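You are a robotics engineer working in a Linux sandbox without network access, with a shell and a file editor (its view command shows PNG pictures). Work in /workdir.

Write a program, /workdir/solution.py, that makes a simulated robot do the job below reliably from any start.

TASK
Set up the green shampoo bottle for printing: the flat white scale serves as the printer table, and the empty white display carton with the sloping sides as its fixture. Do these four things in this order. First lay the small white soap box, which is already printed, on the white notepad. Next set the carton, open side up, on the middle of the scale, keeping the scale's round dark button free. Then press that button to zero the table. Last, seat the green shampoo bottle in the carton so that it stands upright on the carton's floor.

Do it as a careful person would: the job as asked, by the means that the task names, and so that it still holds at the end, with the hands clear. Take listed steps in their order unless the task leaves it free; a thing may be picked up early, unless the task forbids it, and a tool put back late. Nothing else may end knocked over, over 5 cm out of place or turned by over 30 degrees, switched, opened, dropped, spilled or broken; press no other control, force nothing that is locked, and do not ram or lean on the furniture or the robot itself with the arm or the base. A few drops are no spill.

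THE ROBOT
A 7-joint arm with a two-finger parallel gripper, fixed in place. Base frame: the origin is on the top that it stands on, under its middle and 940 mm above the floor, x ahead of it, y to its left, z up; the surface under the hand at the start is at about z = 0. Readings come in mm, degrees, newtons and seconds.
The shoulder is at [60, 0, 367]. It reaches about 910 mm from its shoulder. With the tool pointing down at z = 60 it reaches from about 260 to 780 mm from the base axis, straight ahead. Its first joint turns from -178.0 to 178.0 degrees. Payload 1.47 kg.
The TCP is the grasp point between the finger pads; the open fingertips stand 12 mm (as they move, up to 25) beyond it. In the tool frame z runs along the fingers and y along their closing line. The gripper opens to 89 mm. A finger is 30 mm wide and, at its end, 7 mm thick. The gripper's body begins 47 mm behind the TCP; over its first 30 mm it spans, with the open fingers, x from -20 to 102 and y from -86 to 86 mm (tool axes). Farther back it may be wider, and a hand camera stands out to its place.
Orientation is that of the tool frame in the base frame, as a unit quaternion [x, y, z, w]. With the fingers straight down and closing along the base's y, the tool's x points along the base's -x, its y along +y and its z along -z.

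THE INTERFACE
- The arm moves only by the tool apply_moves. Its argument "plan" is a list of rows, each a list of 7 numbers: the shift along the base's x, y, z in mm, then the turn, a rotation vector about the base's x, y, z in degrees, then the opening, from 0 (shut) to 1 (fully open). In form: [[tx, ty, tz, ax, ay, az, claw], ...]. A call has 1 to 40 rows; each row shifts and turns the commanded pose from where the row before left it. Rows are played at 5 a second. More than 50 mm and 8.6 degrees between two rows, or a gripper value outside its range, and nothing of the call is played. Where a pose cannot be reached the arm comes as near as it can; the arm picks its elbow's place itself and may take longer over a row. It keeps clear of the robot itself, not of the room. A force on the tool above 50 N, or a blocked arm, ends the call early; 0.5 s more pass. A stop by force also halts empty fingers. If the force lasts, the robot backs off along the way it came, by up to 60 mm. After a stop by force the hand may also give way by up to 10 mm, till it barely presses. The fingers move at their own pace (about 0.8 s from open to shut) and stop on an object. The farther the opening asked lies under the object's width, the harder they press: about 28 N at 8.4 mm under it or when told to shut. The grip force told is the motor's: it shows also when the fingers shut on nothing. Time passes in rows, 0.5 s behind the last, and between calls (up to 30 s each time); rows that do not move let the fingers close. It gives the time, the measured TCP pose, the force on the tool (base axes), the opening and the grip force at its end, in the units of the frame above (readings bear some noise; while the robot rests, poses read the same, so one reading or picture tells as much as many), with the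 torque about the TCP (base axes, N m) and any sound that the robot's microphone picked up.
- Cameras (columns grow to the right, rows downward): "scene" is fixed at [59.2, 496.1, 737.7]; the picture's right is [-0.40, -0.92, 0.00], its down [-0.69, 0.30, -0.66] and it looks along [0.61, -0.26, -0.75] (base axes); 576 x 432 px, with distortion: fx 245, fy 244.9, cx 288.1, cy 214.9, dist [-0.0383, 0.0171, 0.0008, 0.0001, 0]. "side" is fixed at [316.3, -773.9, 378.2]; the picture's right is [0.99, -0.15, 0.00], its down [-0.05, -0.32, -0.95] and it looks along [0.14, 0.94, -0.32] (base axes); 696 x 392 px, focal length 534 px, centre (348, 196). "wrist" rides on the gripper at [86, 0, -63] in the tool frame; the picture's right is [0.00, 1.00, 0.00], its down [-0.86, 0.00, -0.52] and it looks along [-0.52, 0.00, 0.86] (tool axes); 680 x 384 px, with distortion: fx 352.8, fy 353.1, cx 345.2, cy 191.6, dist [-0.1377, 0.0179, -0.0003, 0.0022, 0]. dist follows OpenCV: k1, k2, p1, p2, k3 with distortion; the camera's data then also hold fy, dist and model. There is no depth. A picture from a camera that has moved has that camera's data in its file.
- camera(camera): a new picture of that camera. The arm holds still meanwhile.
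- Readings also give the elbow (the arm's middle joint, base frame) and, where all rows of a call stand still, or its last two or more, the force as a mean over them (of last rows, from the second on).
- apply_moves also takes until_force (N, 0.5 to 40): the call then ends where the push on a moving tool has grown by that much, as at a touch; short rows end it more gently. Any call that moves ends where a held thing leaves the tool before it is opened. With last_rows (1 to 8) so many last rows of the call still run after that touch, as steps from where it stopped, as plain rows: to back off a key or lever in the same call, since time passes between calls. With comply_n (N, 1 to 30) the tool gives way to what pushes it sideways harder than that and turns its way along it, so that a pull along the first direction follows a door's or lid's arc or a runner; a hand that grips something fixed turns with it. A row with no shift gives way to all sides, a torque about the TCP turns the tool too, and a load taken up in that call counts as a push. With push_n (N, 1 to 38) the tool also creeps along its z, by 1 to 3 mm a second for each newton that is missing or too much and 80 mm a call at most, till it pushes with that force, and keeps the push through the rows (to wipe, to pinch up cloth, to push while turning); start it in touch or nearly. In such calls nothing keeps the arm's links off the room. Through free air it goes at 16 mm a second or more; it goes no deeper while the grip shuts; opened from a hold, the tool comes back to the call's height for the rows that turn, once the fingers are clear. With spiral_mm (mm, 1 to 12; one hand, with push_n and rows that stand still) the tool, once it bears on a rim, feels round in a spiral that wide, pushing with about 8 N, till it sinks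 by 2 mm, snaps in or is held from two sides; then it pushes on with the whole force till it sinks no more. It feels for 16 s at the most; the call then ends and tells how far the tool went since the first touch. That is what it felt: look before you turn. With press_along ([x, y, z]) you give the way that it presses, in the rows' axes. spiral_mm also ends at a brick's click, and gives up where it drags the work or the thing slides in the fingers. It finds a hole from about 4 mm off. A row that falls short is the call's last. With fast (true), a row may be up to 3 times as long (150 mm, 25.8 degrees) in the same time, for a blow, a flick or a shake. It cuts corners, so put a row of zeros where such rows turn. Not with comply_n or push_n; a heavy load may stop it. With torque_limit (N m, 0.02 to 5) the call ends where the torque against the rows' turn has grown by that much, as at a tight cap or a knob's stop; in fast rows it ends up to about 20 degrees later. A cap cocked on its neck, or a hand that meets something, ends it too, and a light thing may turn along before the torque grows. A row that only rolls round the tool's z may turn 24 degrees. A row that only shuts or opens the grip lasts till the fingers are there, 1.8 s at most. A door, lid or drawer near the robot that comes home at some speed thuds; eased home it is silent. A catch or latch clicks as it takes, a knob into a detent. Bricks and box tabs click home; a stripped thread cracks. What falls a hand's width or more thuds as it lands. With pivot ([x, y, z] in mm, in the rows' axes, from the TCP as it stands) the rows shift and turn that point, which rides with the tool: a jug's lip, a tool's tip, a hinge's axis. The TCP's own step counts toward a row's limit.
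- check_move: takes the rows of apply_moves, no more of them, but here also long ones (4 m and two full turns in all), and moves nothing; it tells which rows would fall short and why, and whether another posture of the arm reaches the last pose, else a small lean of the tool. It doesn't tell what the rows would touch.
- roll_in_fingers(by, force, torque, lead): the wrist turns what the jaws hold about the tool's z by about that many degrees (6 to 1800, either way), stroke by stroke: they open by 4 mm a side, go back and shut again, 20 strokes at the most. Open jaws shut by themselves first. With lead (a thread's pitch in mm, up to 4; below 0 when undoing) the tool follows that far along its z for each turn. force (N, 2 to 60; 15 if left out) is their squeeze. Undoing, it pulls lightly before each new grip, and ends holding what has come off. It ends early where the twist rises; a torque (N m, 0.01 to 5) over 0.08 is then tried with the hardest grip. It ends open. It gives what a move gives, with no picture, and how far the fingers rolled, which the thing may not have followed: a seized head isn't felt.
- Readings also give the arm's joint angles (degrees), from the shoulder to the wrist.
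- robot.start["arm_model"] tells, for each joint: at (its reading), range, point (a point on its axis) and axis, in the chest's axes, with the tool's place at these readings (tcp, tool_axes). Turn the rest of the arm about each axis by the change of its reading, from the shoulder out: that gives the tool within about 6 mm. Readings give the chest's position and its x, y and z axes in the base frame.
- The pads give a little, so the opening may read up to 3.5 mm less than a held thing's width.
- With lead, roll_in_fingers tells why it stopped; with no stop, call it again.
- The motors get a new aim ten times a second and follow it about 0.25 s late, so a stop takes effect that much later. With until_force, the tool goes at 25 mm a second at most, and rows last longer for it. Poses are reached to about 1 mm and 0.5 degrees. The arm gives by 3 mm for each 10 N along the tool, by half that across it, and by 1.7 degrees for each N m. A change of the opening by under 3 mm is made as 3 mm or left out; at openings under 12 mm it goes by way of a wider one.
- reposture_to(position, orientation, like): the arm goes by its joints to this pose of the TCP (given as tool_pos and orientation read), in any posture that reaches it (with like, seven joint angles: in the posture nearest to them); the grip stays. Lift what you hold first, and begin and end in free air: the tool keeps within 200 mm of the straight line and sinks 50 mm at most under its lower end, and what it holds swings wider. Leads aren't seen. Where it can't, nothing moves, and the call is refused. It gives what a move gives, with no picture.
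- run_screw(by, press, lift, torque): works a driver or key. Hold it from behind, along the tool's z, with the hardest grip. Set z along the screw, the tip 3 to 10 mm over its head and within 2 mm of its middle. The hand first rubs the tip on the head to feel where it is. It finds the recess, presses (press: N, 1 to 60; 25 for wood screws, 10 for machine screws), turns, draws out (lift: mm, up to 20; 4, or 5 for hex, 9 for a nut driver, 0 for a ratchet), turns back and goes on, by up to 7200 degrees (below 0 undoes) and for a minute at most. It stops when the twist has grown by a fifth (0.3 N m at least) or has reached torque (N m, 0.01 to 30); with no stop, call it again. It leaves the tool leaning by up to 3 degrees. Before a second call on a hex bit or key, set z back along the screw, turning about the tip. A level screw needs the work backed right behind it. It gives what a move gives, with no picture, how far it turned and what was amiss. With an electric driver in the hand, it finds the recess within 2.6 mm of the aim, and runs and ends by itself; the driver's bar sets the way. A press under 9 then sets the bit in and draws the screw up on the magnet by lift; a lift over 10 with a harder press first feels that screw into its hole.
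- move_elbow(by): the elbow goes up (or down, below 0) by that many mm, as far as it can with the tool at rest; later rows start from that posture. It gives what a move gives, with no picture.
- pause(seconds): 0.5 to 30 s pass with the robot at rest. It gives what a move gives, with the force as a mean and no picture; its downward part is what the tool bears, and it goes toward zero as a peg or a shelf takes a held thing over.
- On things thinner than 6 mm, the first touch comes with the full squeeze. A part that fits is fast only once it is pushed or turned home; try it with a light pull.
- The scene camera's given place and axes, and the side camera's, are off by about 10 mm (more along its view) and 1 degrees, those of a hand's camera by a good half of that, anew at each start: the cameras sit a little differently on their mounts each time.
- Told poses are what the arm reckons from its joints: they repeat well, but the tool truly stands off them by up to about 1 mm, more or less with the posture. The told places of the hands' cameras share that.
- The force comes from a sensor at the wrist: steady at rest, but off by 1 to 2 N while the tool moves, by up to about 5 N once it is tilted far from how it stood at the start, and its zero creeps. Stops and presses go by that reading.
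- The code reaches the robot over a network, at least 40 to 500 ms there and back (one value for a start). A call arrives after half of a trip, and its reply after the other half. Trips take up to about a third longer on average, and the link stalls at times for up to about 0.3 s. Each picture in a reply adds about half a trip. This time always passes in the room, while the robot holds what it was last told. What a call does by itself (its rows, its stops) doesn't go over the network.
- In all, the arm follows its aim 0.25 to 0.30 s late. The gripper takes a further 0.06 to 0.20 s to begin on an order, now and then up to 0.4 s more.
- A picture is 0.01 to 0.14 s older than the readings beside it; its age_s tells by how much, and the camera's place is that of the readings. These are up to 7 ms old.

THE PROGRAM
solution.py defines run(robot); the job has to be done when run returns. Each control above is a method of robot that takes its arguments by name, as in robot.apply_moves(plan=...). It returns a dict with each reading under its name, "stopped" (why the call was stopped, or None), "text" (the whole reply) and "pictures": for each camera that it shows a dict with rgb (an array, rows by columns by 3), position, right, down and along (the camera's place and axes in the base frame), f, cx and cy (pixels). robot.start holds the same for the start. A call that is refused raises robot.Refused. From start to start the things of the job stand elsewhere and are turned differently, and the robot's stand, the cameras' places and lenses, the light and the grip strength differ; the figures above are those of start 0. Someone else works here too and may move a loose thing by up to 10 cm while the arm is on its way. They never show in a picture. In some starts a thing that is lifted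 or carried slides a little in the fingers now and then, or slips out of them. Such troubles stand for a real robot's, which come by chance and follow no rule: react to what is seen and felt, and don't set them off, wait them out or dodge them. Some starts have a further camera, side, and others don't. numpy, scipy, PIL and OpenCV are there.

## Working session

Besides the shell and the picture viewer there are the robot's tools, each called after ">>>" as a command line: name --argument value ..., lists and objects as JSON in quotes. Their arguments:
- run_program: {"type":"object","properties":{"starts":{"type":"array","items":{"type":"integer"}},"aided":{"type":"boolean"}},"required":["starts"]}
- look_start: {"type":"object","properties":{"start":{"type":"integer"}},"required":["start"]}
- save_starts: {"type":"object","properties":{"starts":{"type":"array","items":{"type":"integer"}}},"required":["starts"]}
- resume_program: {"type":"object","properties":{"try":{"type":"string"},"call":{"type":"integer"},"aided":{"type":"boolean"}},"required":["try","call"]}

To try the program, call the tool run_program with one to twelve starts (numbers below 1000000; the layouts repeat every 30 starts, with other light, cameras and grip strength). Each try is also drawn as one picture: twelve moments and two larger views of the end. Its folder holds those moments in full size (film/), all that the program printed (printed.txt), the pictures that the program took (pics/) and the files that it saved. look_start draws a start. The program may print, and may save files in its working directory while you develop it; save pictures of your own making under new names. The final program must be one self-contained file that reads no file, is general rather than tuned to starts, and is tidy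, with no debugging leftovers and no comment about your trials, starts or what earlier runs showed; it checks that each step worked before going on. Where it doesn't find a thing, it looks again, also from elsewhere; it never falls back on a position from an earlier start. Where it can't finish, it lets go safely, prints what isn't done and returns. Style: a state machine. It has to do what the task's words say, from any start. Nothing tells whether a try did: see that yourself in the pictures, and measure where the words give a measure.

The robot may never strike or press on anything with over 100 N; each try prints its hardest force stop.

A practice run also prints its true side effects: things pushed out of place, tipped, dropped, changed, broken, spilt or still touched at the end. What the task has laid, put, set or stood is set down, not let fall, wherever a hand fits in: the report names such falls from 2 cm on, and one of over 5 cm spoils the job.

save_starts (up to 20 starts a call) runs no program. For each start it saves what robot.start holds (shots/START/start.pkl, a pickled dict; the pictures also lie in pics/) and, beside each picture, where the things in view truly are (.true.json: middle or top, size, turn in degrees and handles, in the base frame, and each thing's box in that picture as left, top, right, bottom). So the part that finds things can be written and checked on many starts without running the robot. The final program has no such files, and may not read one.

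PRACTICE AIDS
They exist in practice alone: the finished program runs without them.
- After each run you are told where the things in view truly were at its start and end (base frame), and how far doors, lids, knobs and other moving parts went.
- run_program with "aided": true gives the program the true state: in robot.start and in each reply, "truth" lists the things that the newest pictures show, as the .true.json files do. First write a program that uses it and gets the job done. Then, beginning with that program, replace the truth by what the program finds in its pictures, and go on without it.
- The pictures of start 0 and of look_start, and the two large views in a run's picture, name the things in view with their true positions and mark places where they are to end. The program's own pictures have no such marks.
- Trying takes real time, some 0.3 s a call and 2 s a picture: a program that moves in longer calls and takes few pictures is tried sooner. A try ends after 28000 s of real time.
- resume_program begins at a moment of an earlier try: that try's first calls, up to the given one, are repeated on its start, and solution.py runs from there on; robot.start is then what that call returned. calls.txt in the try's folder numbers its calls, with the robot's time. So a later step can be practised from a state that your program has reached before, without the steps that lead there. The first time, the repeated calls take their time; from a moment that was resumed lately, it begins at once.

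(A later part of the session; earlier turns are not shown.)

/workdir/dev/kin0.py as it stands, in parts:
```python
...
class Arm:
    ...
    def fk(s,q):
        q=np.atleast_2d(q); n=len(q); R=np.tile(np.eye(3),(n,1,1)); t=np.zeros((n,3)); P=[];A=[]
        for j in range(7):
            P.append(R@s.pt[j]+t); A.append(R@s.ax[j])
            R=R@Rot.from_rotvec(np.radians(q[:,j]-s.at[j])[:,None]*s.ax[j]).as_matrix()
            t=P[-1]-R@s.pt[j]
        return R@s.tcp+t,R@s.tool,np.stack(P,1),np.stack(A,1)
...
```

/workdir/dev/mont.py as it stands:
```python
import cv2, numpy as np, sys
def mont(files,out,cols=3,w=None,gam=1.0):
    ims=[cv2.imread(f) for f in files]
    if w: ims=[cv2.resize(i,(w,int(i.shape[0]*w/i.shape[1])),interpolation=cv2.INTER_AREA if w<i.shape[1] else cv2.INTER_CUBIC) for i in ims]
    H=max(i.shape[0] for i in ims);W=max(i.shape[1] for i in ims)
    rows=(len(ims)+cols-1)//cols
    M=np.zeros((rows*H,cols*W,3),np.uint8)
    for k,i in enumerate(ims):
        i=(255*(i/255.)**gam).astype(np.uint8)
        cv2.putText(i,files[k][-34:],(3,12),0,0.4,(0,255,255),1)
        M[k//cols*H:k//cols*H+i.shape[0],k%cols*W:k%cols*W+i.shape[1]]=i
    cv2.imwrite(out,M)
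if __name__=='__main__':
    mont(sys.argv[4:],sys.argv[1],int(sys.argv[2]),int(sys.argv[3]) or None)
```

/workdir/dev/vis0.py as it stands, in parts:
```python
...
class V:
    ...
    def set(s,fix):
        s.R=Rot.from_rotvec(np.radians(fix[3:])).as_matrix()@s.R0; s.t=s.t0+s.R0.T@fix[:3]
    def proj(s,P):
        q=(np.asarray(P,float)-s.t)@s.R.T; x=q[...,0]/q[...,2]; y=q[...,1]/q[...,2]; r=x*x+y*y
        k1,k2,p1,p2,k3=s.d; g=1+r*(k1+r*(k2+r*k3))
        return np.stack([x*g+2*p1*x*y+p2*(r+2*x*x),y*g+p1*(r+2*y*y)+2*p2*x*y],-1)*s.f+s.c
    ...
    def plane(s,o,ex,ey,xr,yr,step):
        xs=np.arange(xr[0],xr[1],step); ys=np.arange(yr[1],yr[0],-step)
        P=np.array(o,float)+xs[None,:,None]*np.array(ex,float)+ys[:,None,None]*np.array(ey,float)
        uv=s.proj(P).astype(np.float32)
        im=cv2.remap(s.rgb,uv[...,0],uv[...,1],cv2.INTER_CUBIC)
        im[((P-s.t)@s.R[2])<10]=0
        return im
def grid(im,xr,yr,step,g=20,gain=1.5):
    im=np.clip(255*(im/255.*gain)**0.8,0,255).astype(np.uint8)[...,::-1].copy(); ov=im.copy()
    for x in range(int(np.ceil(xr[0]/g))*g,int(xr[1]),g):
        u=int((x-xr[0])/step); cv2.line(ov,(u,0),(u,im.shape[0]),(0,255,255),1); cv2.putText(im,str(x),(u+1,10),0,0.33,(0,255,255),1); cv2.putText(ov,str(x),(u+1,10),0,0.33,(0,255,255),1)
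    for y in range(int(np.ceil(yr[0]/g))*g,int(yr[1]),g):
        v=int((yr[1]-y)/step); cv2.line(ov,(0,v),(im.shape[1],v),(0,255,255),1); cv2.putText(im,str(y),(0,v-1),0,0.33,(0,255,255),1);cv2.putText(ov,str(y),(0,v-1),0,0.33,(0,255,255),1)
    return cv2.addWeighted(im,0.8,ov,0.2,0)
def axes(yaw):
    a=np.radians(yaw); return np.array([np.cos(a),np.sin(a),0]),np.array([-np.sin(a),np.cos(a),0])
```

```bash
cd /workdir; cut -c1-170 runs/004_start0/printed.txt | head -56
```

```text
1.6 None [399.0, -284.5, 419.3] [-28.8, -7.4, -10.5, 109.7, -1.3, 77.5, 141.0] [-0.2, 0.9, -0.8] 89.0
2.9 None [335.1, -231.6, 480.2] [-28.9, -22.4, -8.6, 113.5, -3.3, 88.5, 143.1] [-0.4, 0.1, -0.5] 89.0
   to [[-40. -49.   0. 145.  -0.  39.   0.]] [ True]
9.5 None [359.0, -251.4, 519.9] [-6.0, -53.9, -22.6, 142.6, -37.9, 47.9, 28.6] [-0.5, 0.4, -0.2] 89.0
repost [[-40. -49.   0. 145.  -0.  39.   0.]] 11.2 None [358.9, -251.1, 519.4] [-39.5, -49.0, -0.4, 145.0, -0.9, 39.0, 0.6]
   to [[-70. -49.   0. 145.  -0.  39.   0.]] [ True]
13.4 None [192.5, -366.4, 521.0] [-52.3, -50.5, -12.9, 144.1, -20.3, 41.6, 15.4] [-0.7, 0.6, -0.3] 89.0
   to [[-35. -49.   0. 145.  -0.  39.   0.]] [ True]
15.7 None [379.8, -222.9, 519.5] [-27.4, -49.2, -5.2, 144.7, -9.8, 39.8, 7.4] [-0.4, 0.3, -0.4] 89.0
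   to [[  0. -49.   0. 145.  -0.  39.   0.]] [ True]
18.2 None [449.8, -0.5, 519.4] [-1.2, -49.1, 0.7, 145.1, 1.6, 39.0, -1.3] [-0.5, 0.3, -0.3] 89.0
   to [[ 35. -49.   0. 145.  -0.  39.   0.]] [ True]
20.9 None [379.4, 223.1, 520.0] [24.6, -49.7, 7.5, 144.8, 12.4, 39.8, -9.6] [-0.3, 0.0, -0.6] 89.0
   to [[ 70. -49.   0. 145.  -0.  39.   0.]] [ True]
24.0 None [193.5, 367.0, 520.2] [49.6, -50.6, 14.5, 143.8, 23.4, 42.5, -17.3] [-0.5, 0.8, -0.4] 89.0
   to [[ 50. -55.   0. 158.  -0.   6.   0.]] [ True]
26.7 None [317.4, 306.2, 560.3] [44.2, -54.8, 8.8, 157.5, 26.5, 7.3, -19.8] [-0.4, 0.3, -0.6] 89.0
   to [[ 60. -40.   0. 131.  -0.  75.   0.]] [ True]
30.6 None [225.3, 285.7, 479.7] [41.0, -42.0, 12.0, 130.9, 10.8, 75.4, -10.5] [0.0, 0.1, -0.5] 89.0
   to [[  0. -40.   0. 131.  -0.  75.   0.]] [ True]
33.6 None [389.8, -0.1, 480.6] [10.0, -40.6, -6.6, 130.5, -5.2, 75.2, 5.2] [-0.4, 0.6, -0.7] 89.0
   to [[-60. -40.   0. 131.  -0.  75.   0.]] [ True]
37.5 None [224.9, -285.3, 480.0] [-21.2, -46.2, -23.5, 130.0, -22.2, 79.6, 21.2] [-0.3, 0.1, 0.0] 89.0
   to [[-21.  -9.   0. 154.   7.   5.  -8.]] [ True]
41.8 None [479.9, -170.3, 249.7] [3.5, -9.7, -29.3, 154.0, -17.8, 4.8, 10.6] [-0.6, -0.1, -0.1] 89.0
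   to [[ -31.   16.    0.  115.   24.   55. -116.]] [ True]
48.1 None [520.5, -200.1, 220.1] [-5.1, 18.5, -27.9, 114.5, 33.5, 58.3, -122.6] [-0.4, 0.1, -0.3] 89.0
   to [[-13.  13.   0. 119. -25.  54. 113.]] [ True]
59.7 None [520.1, -170.8, 230.1] [53.0, 34.6, -72.2, 119.2, 16.3, 51.5, 83.4] [-0.2, 0.3, -0.3] 89.0
   to [[ 10.  -1.   0. 147.  24.  -1. -23.]] [ True]
65.4 None [559.7, 60.8, 259.5] [34.9, -1.3, -25.1, 147.1, 19.5, -1.0, -19.7] [-0.5, -0.2, -0.3] 89.0
   to [[ -13.   19.    0.  116.   56.   48. -114.]] [ True]
70.3 None [620.6, -20.9, 230.1] [6.2, 21.0, -21.9, 114.6, 63.2, 53.5, -117.3] [-0.6, 0.7, 0.0] 89.0
   to [[ 26.  22.   0. 104. -31.  50.  90.]] [ True]
80.5 None [615.5, 183.1, 254.7] [74.3, 33.4, -56.6, 107.5, 6.1, 43.4, 65.8] [-9.9, -9.2, -5.4] 86.4
   to [[   6.   21.    0.  116.   93.   10. -104.]] [ True]
82.6 stopped in row 6: the force on the tool passed its limit at 50 N (the readings are from after the stop); the commanded pose is now the measured one [625.9, 186.1, 24
   to [[ 21. -42.   0. 177.  -0.  34.   1.]] [ True]
86.7 None [300.1, 88.6, 200.0] [42.1, -45.8, -31.0, 176.1, -35.7, 39.8, 24.3] [-0.2, 0.8, -0.1] 89.0
   to [[-33.   9.   0. 128.   0.  42. -24.]] [ True]
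90.8 None [450.6, -249.7, 200.2] [25.4, 18.1, -59.3, 127.5, 21.8, 45.2, -39.4] [-0.2, 0.9, 0.0] 89.0
   to [[-33.   9.   0. 128.   0.  42.  66.]] [ True]
96.6 None [449.9, -250.2, 200.1] [38.5, 33.0, -75.6, 125.8, 41.4, 53.2, 37.1] [-0.2, 0.7, -0.4] 89.0
98.9 None [449.7, -250.6, 200.0] [38.5, 33.0, -75.6, 125.8, 41.3, 53.1, 37.1] [0.2, 0.5, 0.1] 0.0
170 0 ['would fall short: row 3 (row 3: joint 2, 4 at its end (1 is at the shoulder); short by 113.0 mm and 0.0 degrees; another posture of the arm reaches th', 'would fa
170 30 ['would fall short: row 3 (row 3: joint 4 at its end (1 is at the shoulder); short by 113.0 mm and 0.0 degrees; another posture of the arm reaches the l', 'would f
170 60 ['would fall short: row 3 (row 3: joint 4 at its end (1 is at the shoulder); short by 113.0 mm and 0.0 degrees; no clear posture reaches the last pose f', 'would f
170 90 ['would fall short: row 3 (row 3: joint 4 at its end (1 is at the shoulder); short by 113.0 mm and 0.0 degrees; no clear posture reaches the last pose f', 'would f
170 -60 ['would fall short: row 3 (row 3: joint 2, 4 at its end (1 is at the shoulder); short by 124.0 mm and 0.0 degrees; no clear posture reaches the last pos', 'would 
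210 0 ['every row is in reach', 'every row is in reach', 'every row is in reach']
210 30 ['every row is in reach', 'every row is in reach', 'every row is in reach']
210 60 ["would fall short: row 3 (row 3: the arm would meet the robot's body; short by 49.0 mm and 0.0 degrees; no clear posture reaches the last pose from her", "would f
210 90 ["would fall short: row 3 (row 3: the arm would meet the robot's body; short by 104.0 mm and 0.0 degrees; no clear posture reaches the last pose from he", "would f
210 -60 ['every row is in reach', 'every row is in reach', 'every row is in reach']
```

View /workdir/runs/004_start0/film.png

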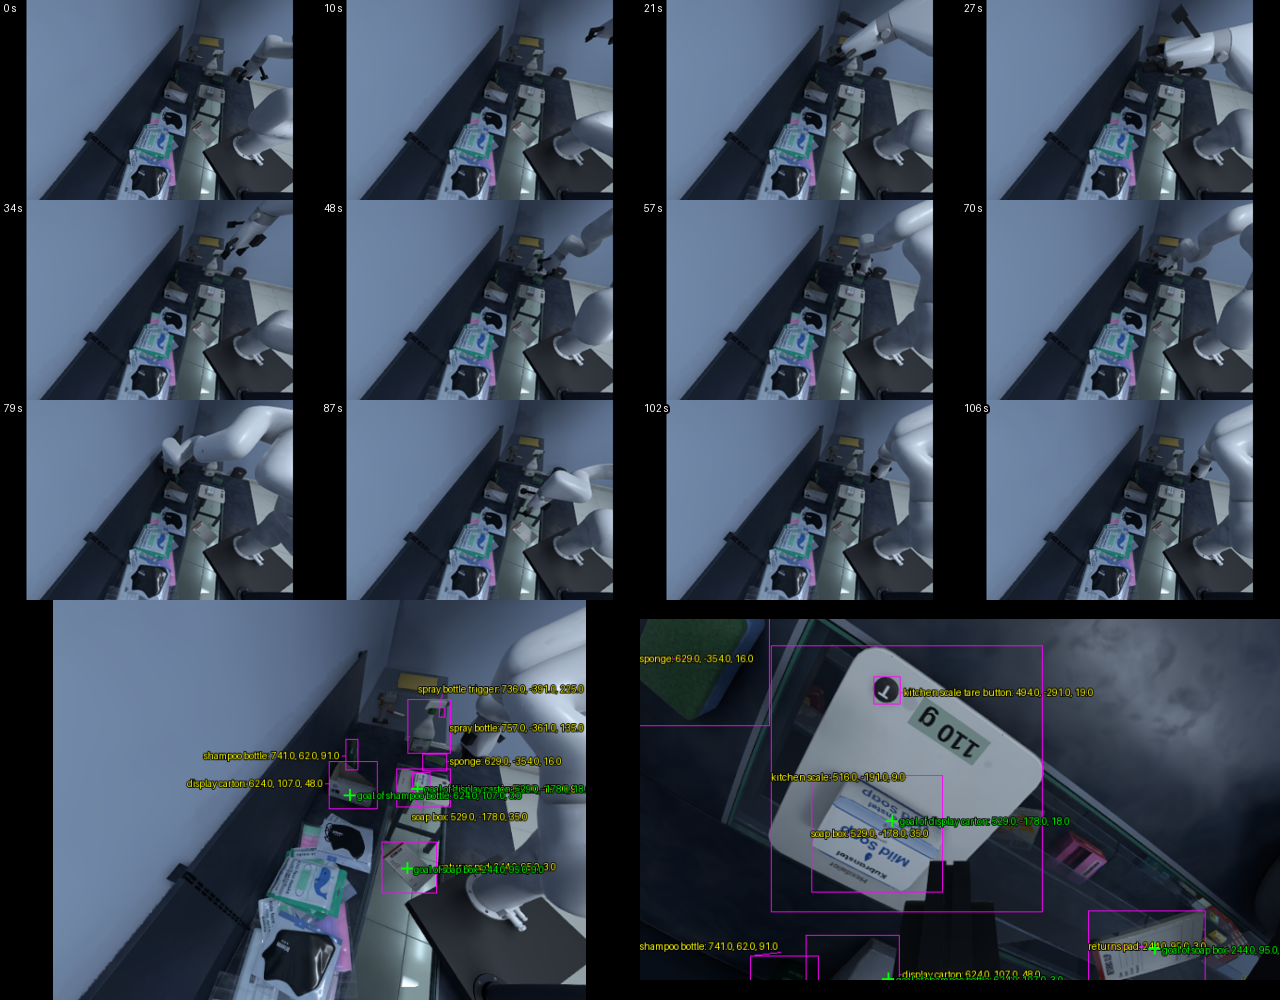

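```bash
cd /workdir; cat > dev/t3.py <<'E'
import sys; sys.path.insert(0,'dev')
from vis0 import *
from scipy.optimize import least_squares
from scipy.ndimage import map_coordinates
sh=pickle.load(open('runs/004_start0/probe.pkl','rb'))
W=[V(s['pic']) for s in sh if s['cam']=='wrist']
for v in W: v.g=cv2.GaussianBlur(np.log(v.rgb.astype(np.float32).mean(2)+15),(0,0),0.8)
def rrect(w,h,r,step=8):
    P=[];N=[]
    for k in range(4):
        a,b=(w/2,h/2) if k%2==0 else (h/2,w/2)
        c,s=np.cos(k*np.pi/2),np.sin(k*np.pi/2); R=np.array([[c,-s],[s,c]])
        m=max(r,3)
        for y in np.linspace(-b+m,b-m,int(2*(b-m)/step)+2): P.append(R@[a,y]);N.append(R@[1,0])
        if r:
          for t in np.radians([22,45,68]): n=np.array([np.cos(t),np.sin(t)]); P.append(R@([a-r,b-r]+r*n)); N.append(R@n)
    return np.array(P),np.array(N)
P0,N0=rrect(170,220,22); D0,DN=rrect(62,24,0); a=np.radians(np.arange(0,360,30)); BN=np.c_[np.cos(a),np.sin(a)]
def model(x,v):
    # x: px,py,yaw,grow,zlow,ztop,dispx,dispy,dgrow,br
    c,s=np.cos(np.radians(x[2])),np.sin(np.radians(x[2])); R=np.array([[c,-s],[s,c]])
    P=np.r_[P0+N0*x[3],D0+[x[6],x[7]]+DN*x[8],BN*x[9]+[55,-86]]@R.T+x[:2]; N=np.r_[N0,DN,BN]@R.T
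    face=((v.t0[:2]-P)*N).sum(1)>0
    z=np.where(face,x[4],x[5]); z[len(P0):]=18; z[-12:]=np.where(face[-12:],18,21)
    return np.c_[P,z],np.c_[-N[:,1],N[:,0],0*z]
x=np.r_[np.zeros(6),516.3,-190.7,-45,0,12,18,0,-86,0,9.5]; x0=x.copy()
for rng in (12,8,5,3,3):
    M=[]
    for v in W:
        v.set(x[:6]); P,T=model(x[6:],v); u=v.proj(P); t=v.proj(P+T)-u; t/=np.linalg.norm(t,axis=1)[:,None]; n=np.c_[t[:,1],-t[:,0]]
        o=np.arange(-rng,rng+.1,.25); S=u[:,None]+o[None,:,None]*n[:,None]
        gl=np.exp(map_coordinates(v.g,[S[...,1],S[...,0]],order=1)); g=np.abs(gl[:,4:]-gl[:,:-4]); k=g.argmax(1)
        ok=(u[:,0]>5)&(u[:,0]<675)&(u[:,1]>5)&(u[:,1]<275)&((P-v.t)@v.R[2]>np.linalg.norm(P-v.t,axis=1)*.6)&(k>0)&(k<g.shape[1]-1)
        if rng>5: ok[len(P0):]=False
        M.append((ok,u+o[k+2][:,None]*n,n))
    def f(x,pri=True):
        r=[]
        for v,(ok,q,n) in zip(W,M):
            v.set(x[:6]); r.append(((v.proj(model(x[6:],v)[0])-q)*n).sum(1)[ok])
        return np.concatenate(r+[(x-x0)/np.r_[6,6,6,.7,.7,.7,99,99,99,[3 if rng<6 else .01]*7]*.5])
    s=least_squares(f,x,loss='cauchy',f_scale=rng/6); x=s.x; print(x.round(2),np.median(abs(s.fun)),len(s.fun))
np.save('dev/fix0.npy',x[:6])
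for v in W: v.set(x[:6])
ex,ey=axes(-45); o=np.array([516.3,-190.7,0])
ims=[grid(W[i].plane(o+[0,0,18],ex,ey,(-110,110),(-130,130),0.45),(-110,110),(-130,130),0.45,gain=1.2) for i in (2,9,10,11)]
cv2.imwrite('dev/m1.png',np.hstack(ims))
E
python3 dev/t3.py; P=runs/004_start0/pics; python3 - <<'E'
import sys,glob; sys.path.insert(0,'/workdir/dev')
from mont import mont
f=sorted(glob.glob('/workdir/runs/004_start0/pics/*wrist.png'))[1:]
mont(f[:18],'/workdir/dev/m2.png',3,None,0.7)
E
```

```text
[ 4.3200e+00 -2.4400e+00  9.8000e+00 -6.0000e-02 -5.8000e-01  5.1000e-01
  5.1657e+02 -1.8906e+02 -4.4850e+01 -8.8000e-01  1.2000e+01  1.8000e+01
  0.0000e+00 -8.6000e+01  0.0000e+00  9.5000e+00] 0.3718202239794779 820
[ 4.3000e+00 -2.4500e+00  9.7500e+00 -4.0000e-02 -6.0000e-01  5.2000e-01
  5.1649e+02 -1.8903e+02 -4.4850e+01 -7.6000e-01  1.2000e+01  1.8000e+01
  0.0000e+00 -8.6000e+01  0.0000e+00  9.5000e+00] 0.3064997748593287 809
[ 4.0600e+00 -1.9600e+00  8.6800e+00 -9.0000e-02 -6.5000e-01  5.0000e-01
  5.1644e+02 -1.8907e+02 -4.4880e+01 -4.8000e-01  1.4310e+01  1.8160e+01
 -1.1000e-01 -8.6020e+01 -5.2000e-01  8.7800e+00] 0.27788153919306824 1080
[ 4.1000e+00 -2.0300e+00  8.6900e+00 -9.0000e-02 -6.5000e-01  5.0000e-01
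  5.1648e+02 -1.8907e+02 -4.4890e+01 -4.5000e-01  1.3960e+01  1.8030e+01
  2.8000e-01 -8.5940e+01 -3.0000e-01  8.7700e+00] 0.2571128775750527 1072
[ 4.0600e+00 -1.9900e+00  8.6400e+00 -1.0000e-01 -6.5000e-01  5.0000e-01
  5.1649e+02 -1.8906e+02 -4.4890e+01 -4.7000e-01  1.3790e+01  1.8140e+01
  2.6000e-01 -8.6000e+01 -3.2000e-01  8.7900e+00] 0.2553656582757927 1079
```

View /workdir/dev/m1.png

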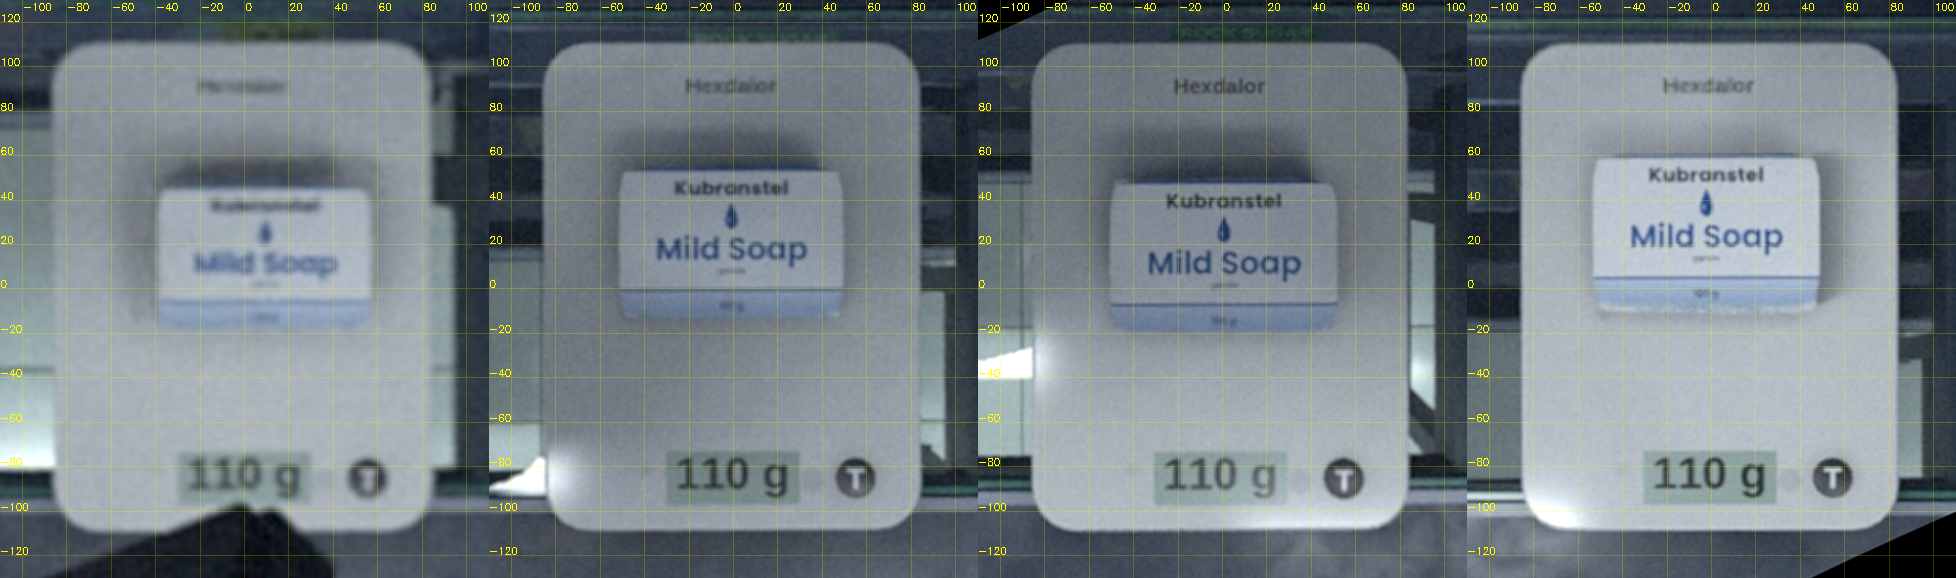

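View /workdir/dev/m2.png

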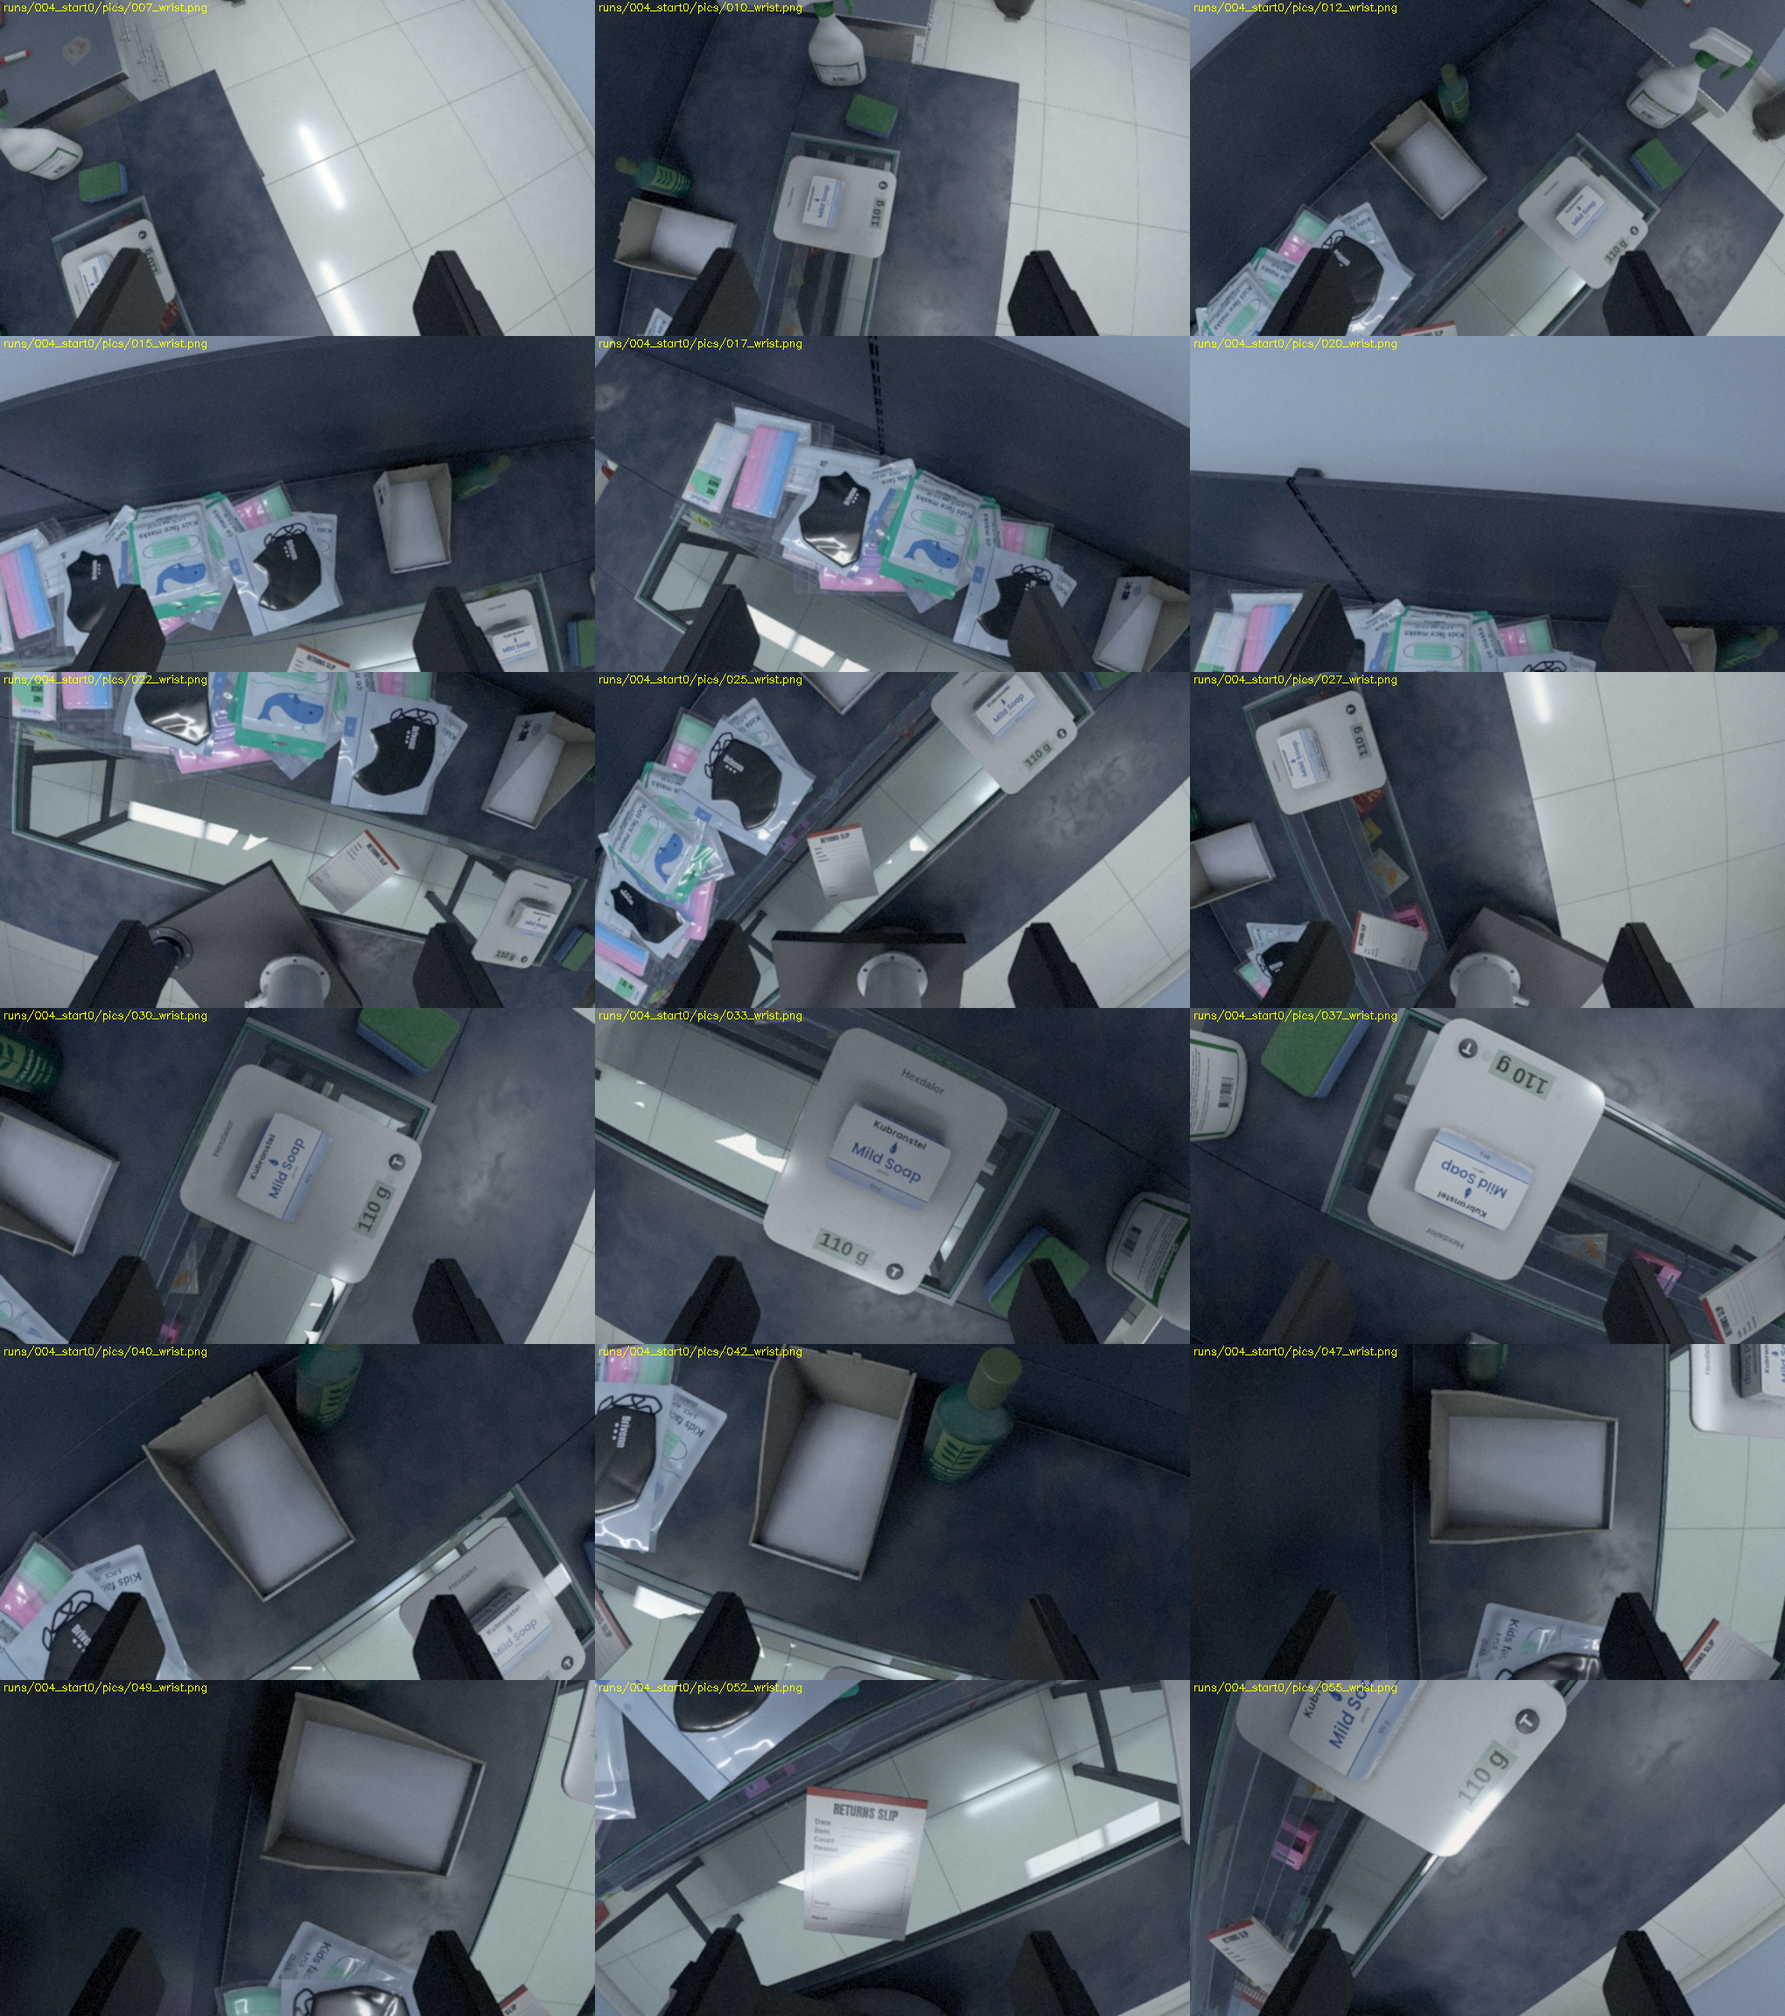

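```bash
cd /workdir; cat > dev/t4.py <<'E'
import sys; sys.path.insert(0,'dev')
from vis0 import *
sh=pickle.load(open('runs/004_start0/probe.pkl','rb')); fix=np.load('dev/fix0.npy')
W=[V(s['pic'],fix) for s in sh if s['cam']=='wrist']
W2=[V(r['pictures'][c],fix) for c,r in pickle.load(open('runs/002_start0/probe.pkl','rb')) if c=='wrist']
S=[V(s['pic']) for s in sh if s['cam']=='side']
def pl(v,o,ex,ey,xr,yr,st,gain=2.0,g=20): return grid(v.plane(o,ex,ey,xr,yr,st),xr,yr,st,g,gain)
Z=[0,0,1]
ex,ey=axes(-46); c=np.array([624,107,0.])
r1=[pl(v,c+ex*s*60,ey,Z,(-110,110),(-20,120),.45,2.5) for v,s in ((W2[3],1),(W[4],-1),(W[1],-1))]+[pl(W2[3],c+ey*90,ex,Z,(-110,110),(-20,120),.45,3)]
b=np.array([741,62,0.]); r2=[]
for v in (W2[3],W2[4],W[13],W2[0]):
    d=b-v.t; d[2]=0; d/=np.linalg.norm(d); print(np.degrees(np.arctan2(d[1],d[0])),v.t)
    r2.append(pl(v,b,[d[1],-d[0],0],Z,(-50,50),(-30,210),.4,3,10))
ex,ey=axes(-77); r2.append(pl(W[16],[244,95,6],ex,ey,(-80,80),(-120,120),.4,1.1,10))
ex,ey=axes(-45); r2.append(pl(W[10],[529,-178,52],ex,ey,(-55,55),(-60,60),.2,1.3,10))
def pad(i,w): return np.pad(i,((0,0),(0,w-i.shape[1]),(0,0)))
A=np.hstack(r1);B=np.hstack(r2);w=max(A.shape[1],B.shape[1])
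o=np.array([516.3,-190.7,0])
r3=[pl(W[6],[0,0,100],[1,0,0],[0,1,0],(-250,250),(-250,250),1,1.5,50),pl(W[7],[0,0,100],[1,0,0],[0,1,0],(-250,250),(-250,250),1,1.5,50),pl(W[13],o,ex,ey,(-200,200),(100,600),1,4,50),pl(W[3],o+ey*425,ex,Z,(-700,200),(-100,900),2,2,50)]
C=np.hstack(r3)
cv2.imwrite('dev/m1.png',np.vstack([pad(A,w),pad(B,w),pad(C,w)]))
# hand
out=[]
for s in sh:
    if s['cam']=='side':
        v=V(s['pic']); R=Rot.from_quat(s['read']['orientation']).as_matrix(); p=np.array(s['read']['tool_pos'])
        k=0 if abs(R[:,0]@v.R[0])>0.7 else 1
        out.append(pl(v,p,R[:,k],-R[:,2],(-130,130),(-40,200),.5,1.3))
sp=np.array([757,-361,0.]); v=W[2]; d=sp-v.t; d[2]=0; d/=np.linalg.norm(d)
out.append(pl(v,sp,[d[1],-d[0],0],Z,(-100,100),(-40,320),.75,1.3))
cv2.imwrite('dev/m2.png',np.hstack(out))
E
python3 dev/t4.py
```

```text
-4.594454354595652 [554.52298396  76.9854187  300.5775047 ]
-4.298613745581208 [554.22709112  76.03898111 299.00957039]
30.0736502897455 [638.49200804   2.64116216 326.59076467]
43.381102930333626 [ 436.47138102 -225.78820223  540.20425317]
```

View /workdir/dev/m1.png

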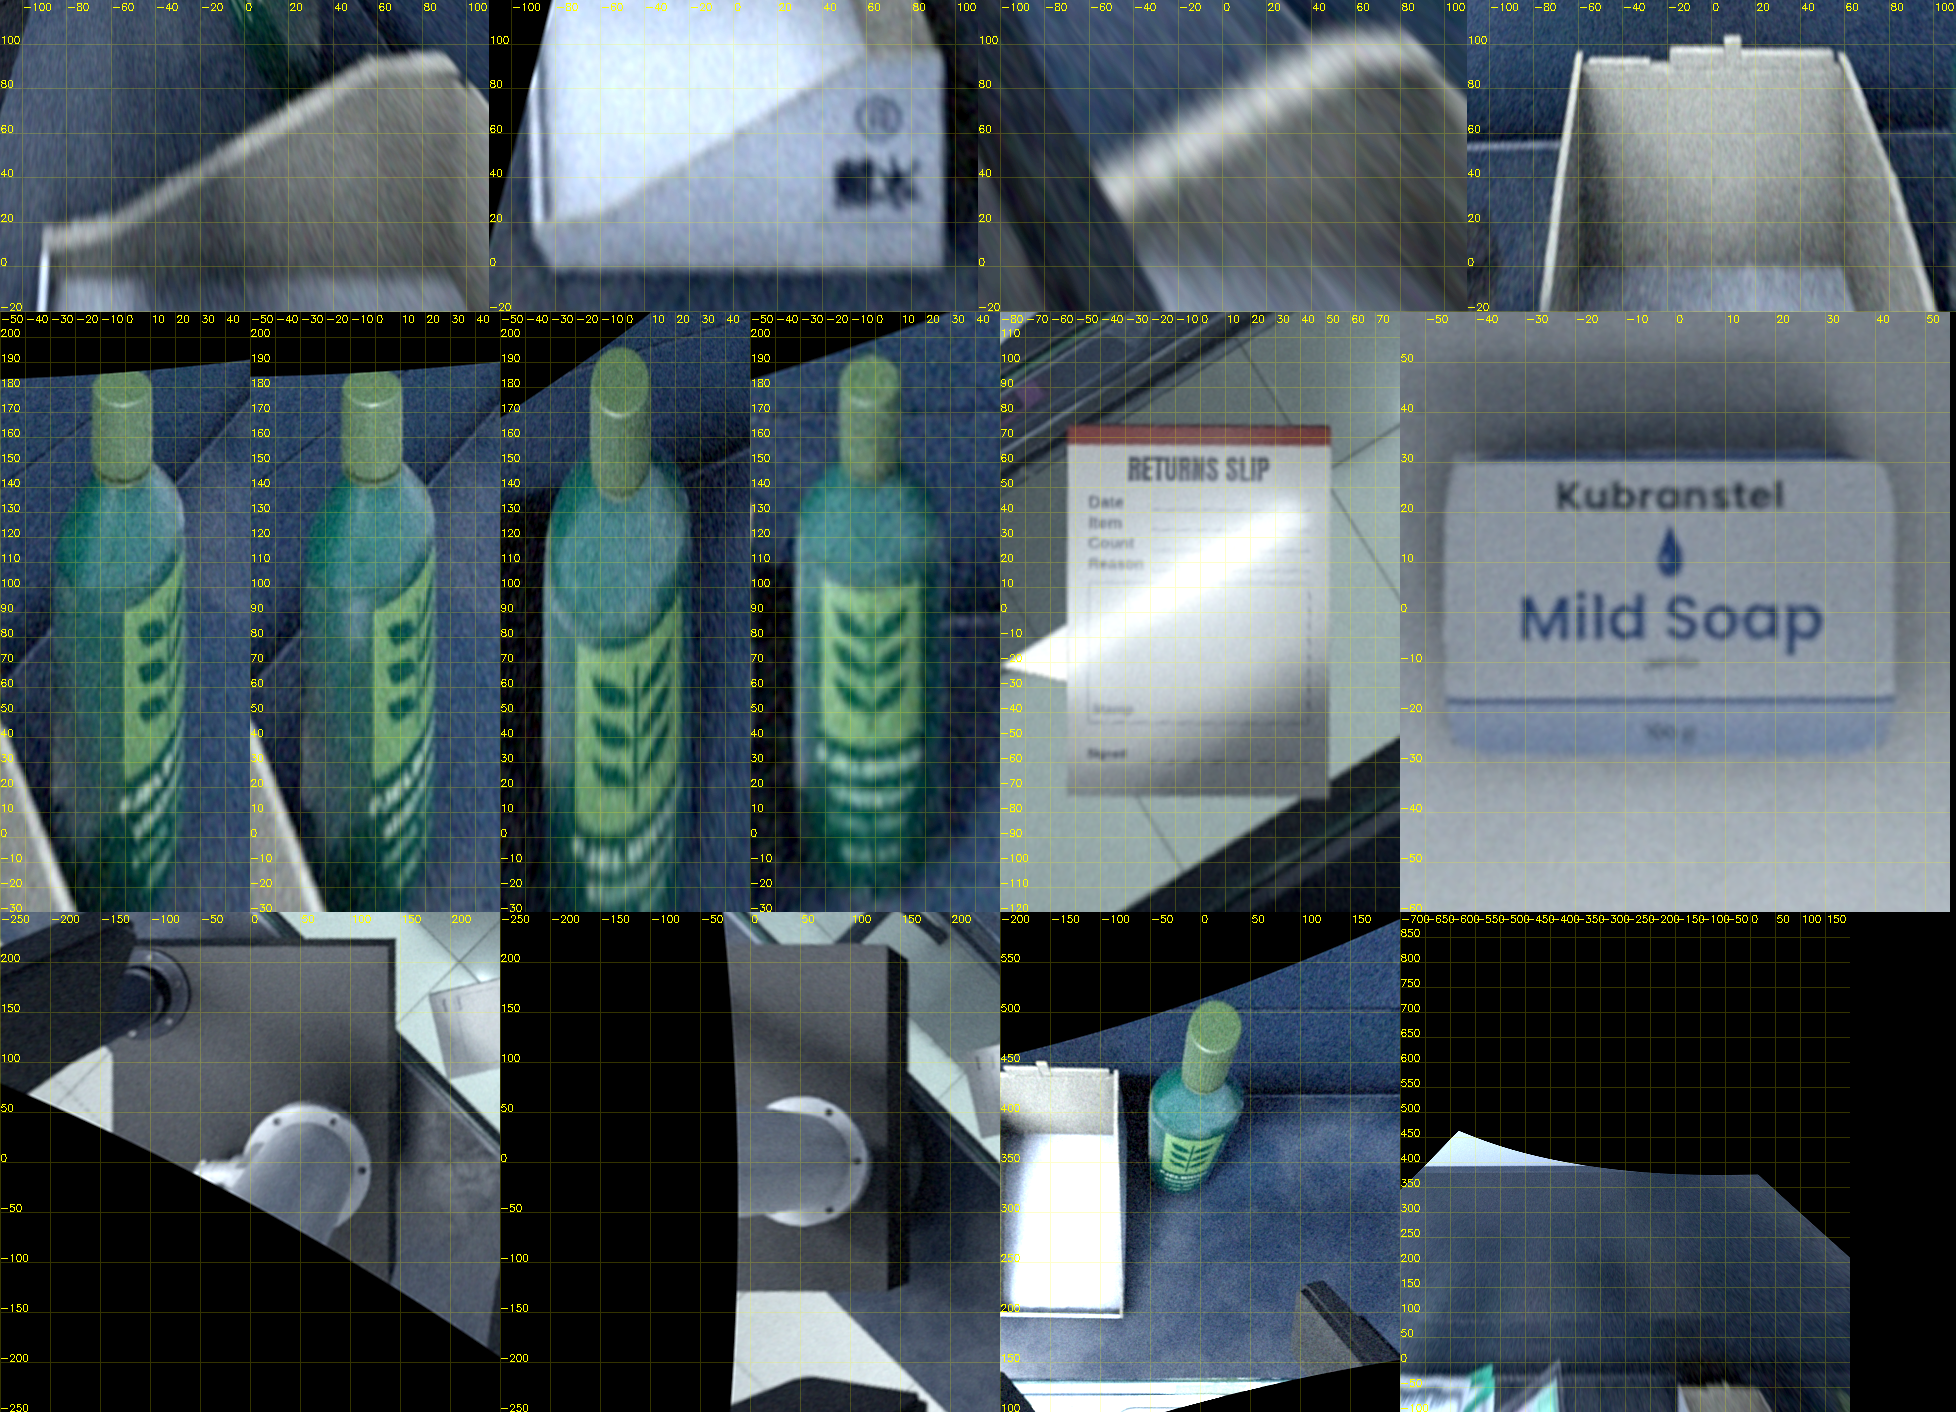

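View /workdir/dev/m2.png

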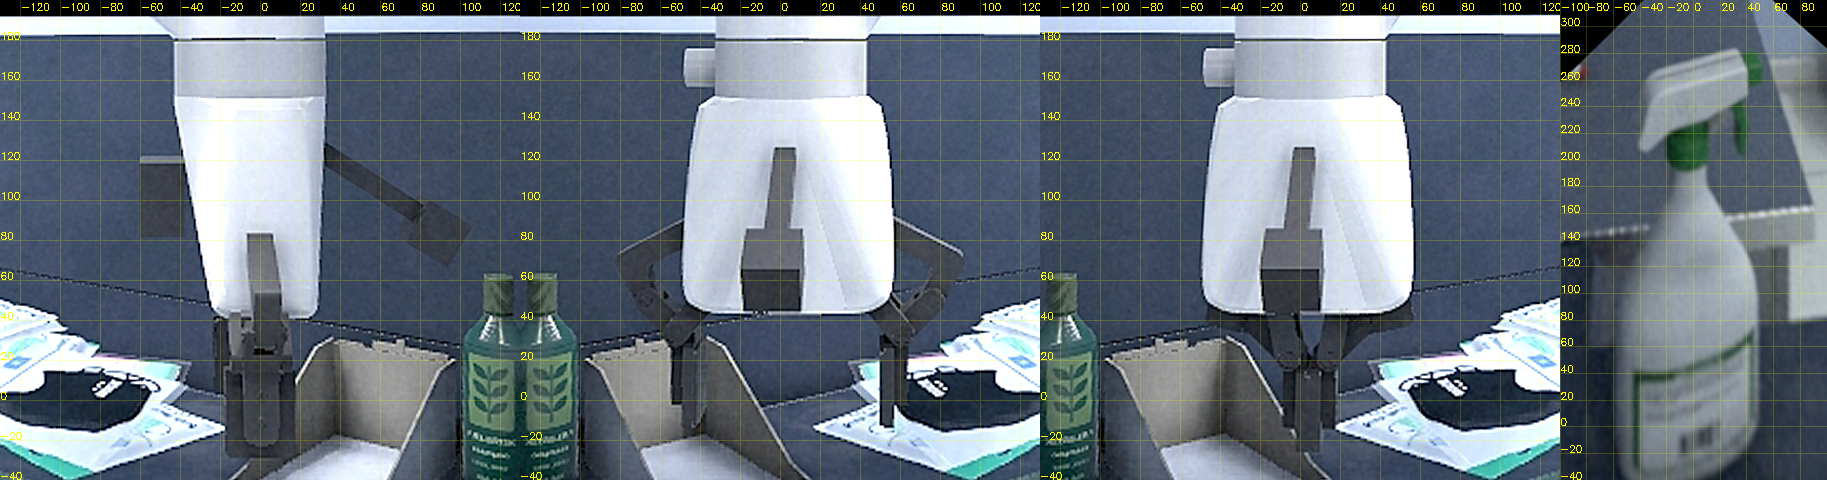

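```bash
cd /workdir; cat > dev/t5.py <<'E'
import sys,re; sys.path.insert(0,'dev')
from kin0 import *
a=Arm(pickle.load(open('shots/0/start.pkl','rb')))
L=open('runs/004_start0/printed.txt').read().split('\n')
seq=[];prev=None;tgt=None
for l in L:
    if l.startswith('   to'): tgt=np.array([float(x) for x in re.findall(r'-?\d+\.',l)]); continue
    m=re.findall(r'\[([^\[\]]*)\]',l)
    qs=[x for x in m if x.count(',')==6]
    if qs:
        q=np.array(eval('['+qs[0]+']'))
        if tgt is not None and 'None' in l: seq.append((prev,tgt,q))
        prev=q;tgt=None
def sim(q0,q1,w):
    n=int(np.abs(q1-q0).max()/4)+2
    ps,Rs,_,_=a.fk(np.linspace(q0,q1,n)[1:]); q=q0.copy()
    for p,R in zip(ps,Rs):
        for _ in range(2):
            pp,RR,P,A=[x[0] for x in a.fk(q)]
            e=np.r_[(p-pp)/300,Rot.from_matrix(R@RR.T).as_rotvec()]
            J=np.c_[np.cross(A,pp-P)/300,A].T*w
            q+=np.degrees(w*(J.T@np.linalg.solve(J@J.T+1e-5*np.eye(6),e)))
    return q
np.set_printoptions(suppress=True,linewidth=150)
for q0,q1,q in seq: print(q.round(),sim(q0,q1,np.ones(7)).round())
E
python3 dev/t5.py
```

```text
[ -6. -54. -23. 143. -38.  48.  29.] [ -5. -54. -23. 143. -39.  48.  29.]
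[-52. -50. -13. 144. -20.  42.  15.] [-61. -49.  -6. 145. -10.  40.   8.]
[-27. -49.  -5. 145. -10.  40.   7.] [-27. -49.  -6. 145.  -9.  39.   7.]
[ -1. -49.   1. 145.   2.  39.  -1.] [ -1. -49.   1. 145.   2.  39.  -1.]
[ 25. -50.   8. 145.  12.  40. -10.] [ 24. -49.   8. 145.  13.  40.  -9.]
[ 50. -51.  14. 144.  23.  42. -17.] [ 50. -51.  14. 144.  24.  42. -18.]
[ 44. -55.   9. 158.  26.   7. -20.] [ 44. -55.   9. 157.  26.   7. -20.]
[ 41. -42.  12. 131.  11.  75. -10.] [ 41. -41.  12. 131.  11.  76. -10.]
[ 10. -41.  -7. 130.  -5.  75.   5.] [ 11. -40.  -7. 131.  -6.  75.   6.]
[-21. -46. -24. 130. -22.  80.  21.] [-21. -46. -24. 130. -22.  80.  21.]
[  4. -10. -29. 154. -18.   5.  11.] [  4. -10. -30. 154. -18.   5.  11.]
[  -5.   18.  -28.  114.   34.   58. -123.] [  -6.   18.  -28.  114.   33.   58. -122.]
[ 53.  35. -72. 119.  16.  52.  83.] [ 52.  34. -72. 120.  16.  52.  84.]
[ 35.  -1. -25. 147.  20.  -1. -20.] [ 37.  -1. -27. 147.  19.  -1. -19.]
[   6.   21.  -22.  115.   63.   54. -117.] [   5.   20.  -20.  115.   62.   53. -117.]
[ 74.  33. -57. 108.   6.  43.  66.] [ 74.  35. -57. 105.   8.  45.  65.]
[ 42. -46. -31. 176. -36.  40.  24.] [ 42. -45. -31. 175. -34.  39.  23.]
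[ 25.  18. -59. 128.  22.  45. -39.] [ 27.  19. -62. 127.  24.  45. -41.]
[ 38.  33. -76. 126.  41.  53.  37.] [ 38.  32. -75. 126.  40.  52.  37.]
```

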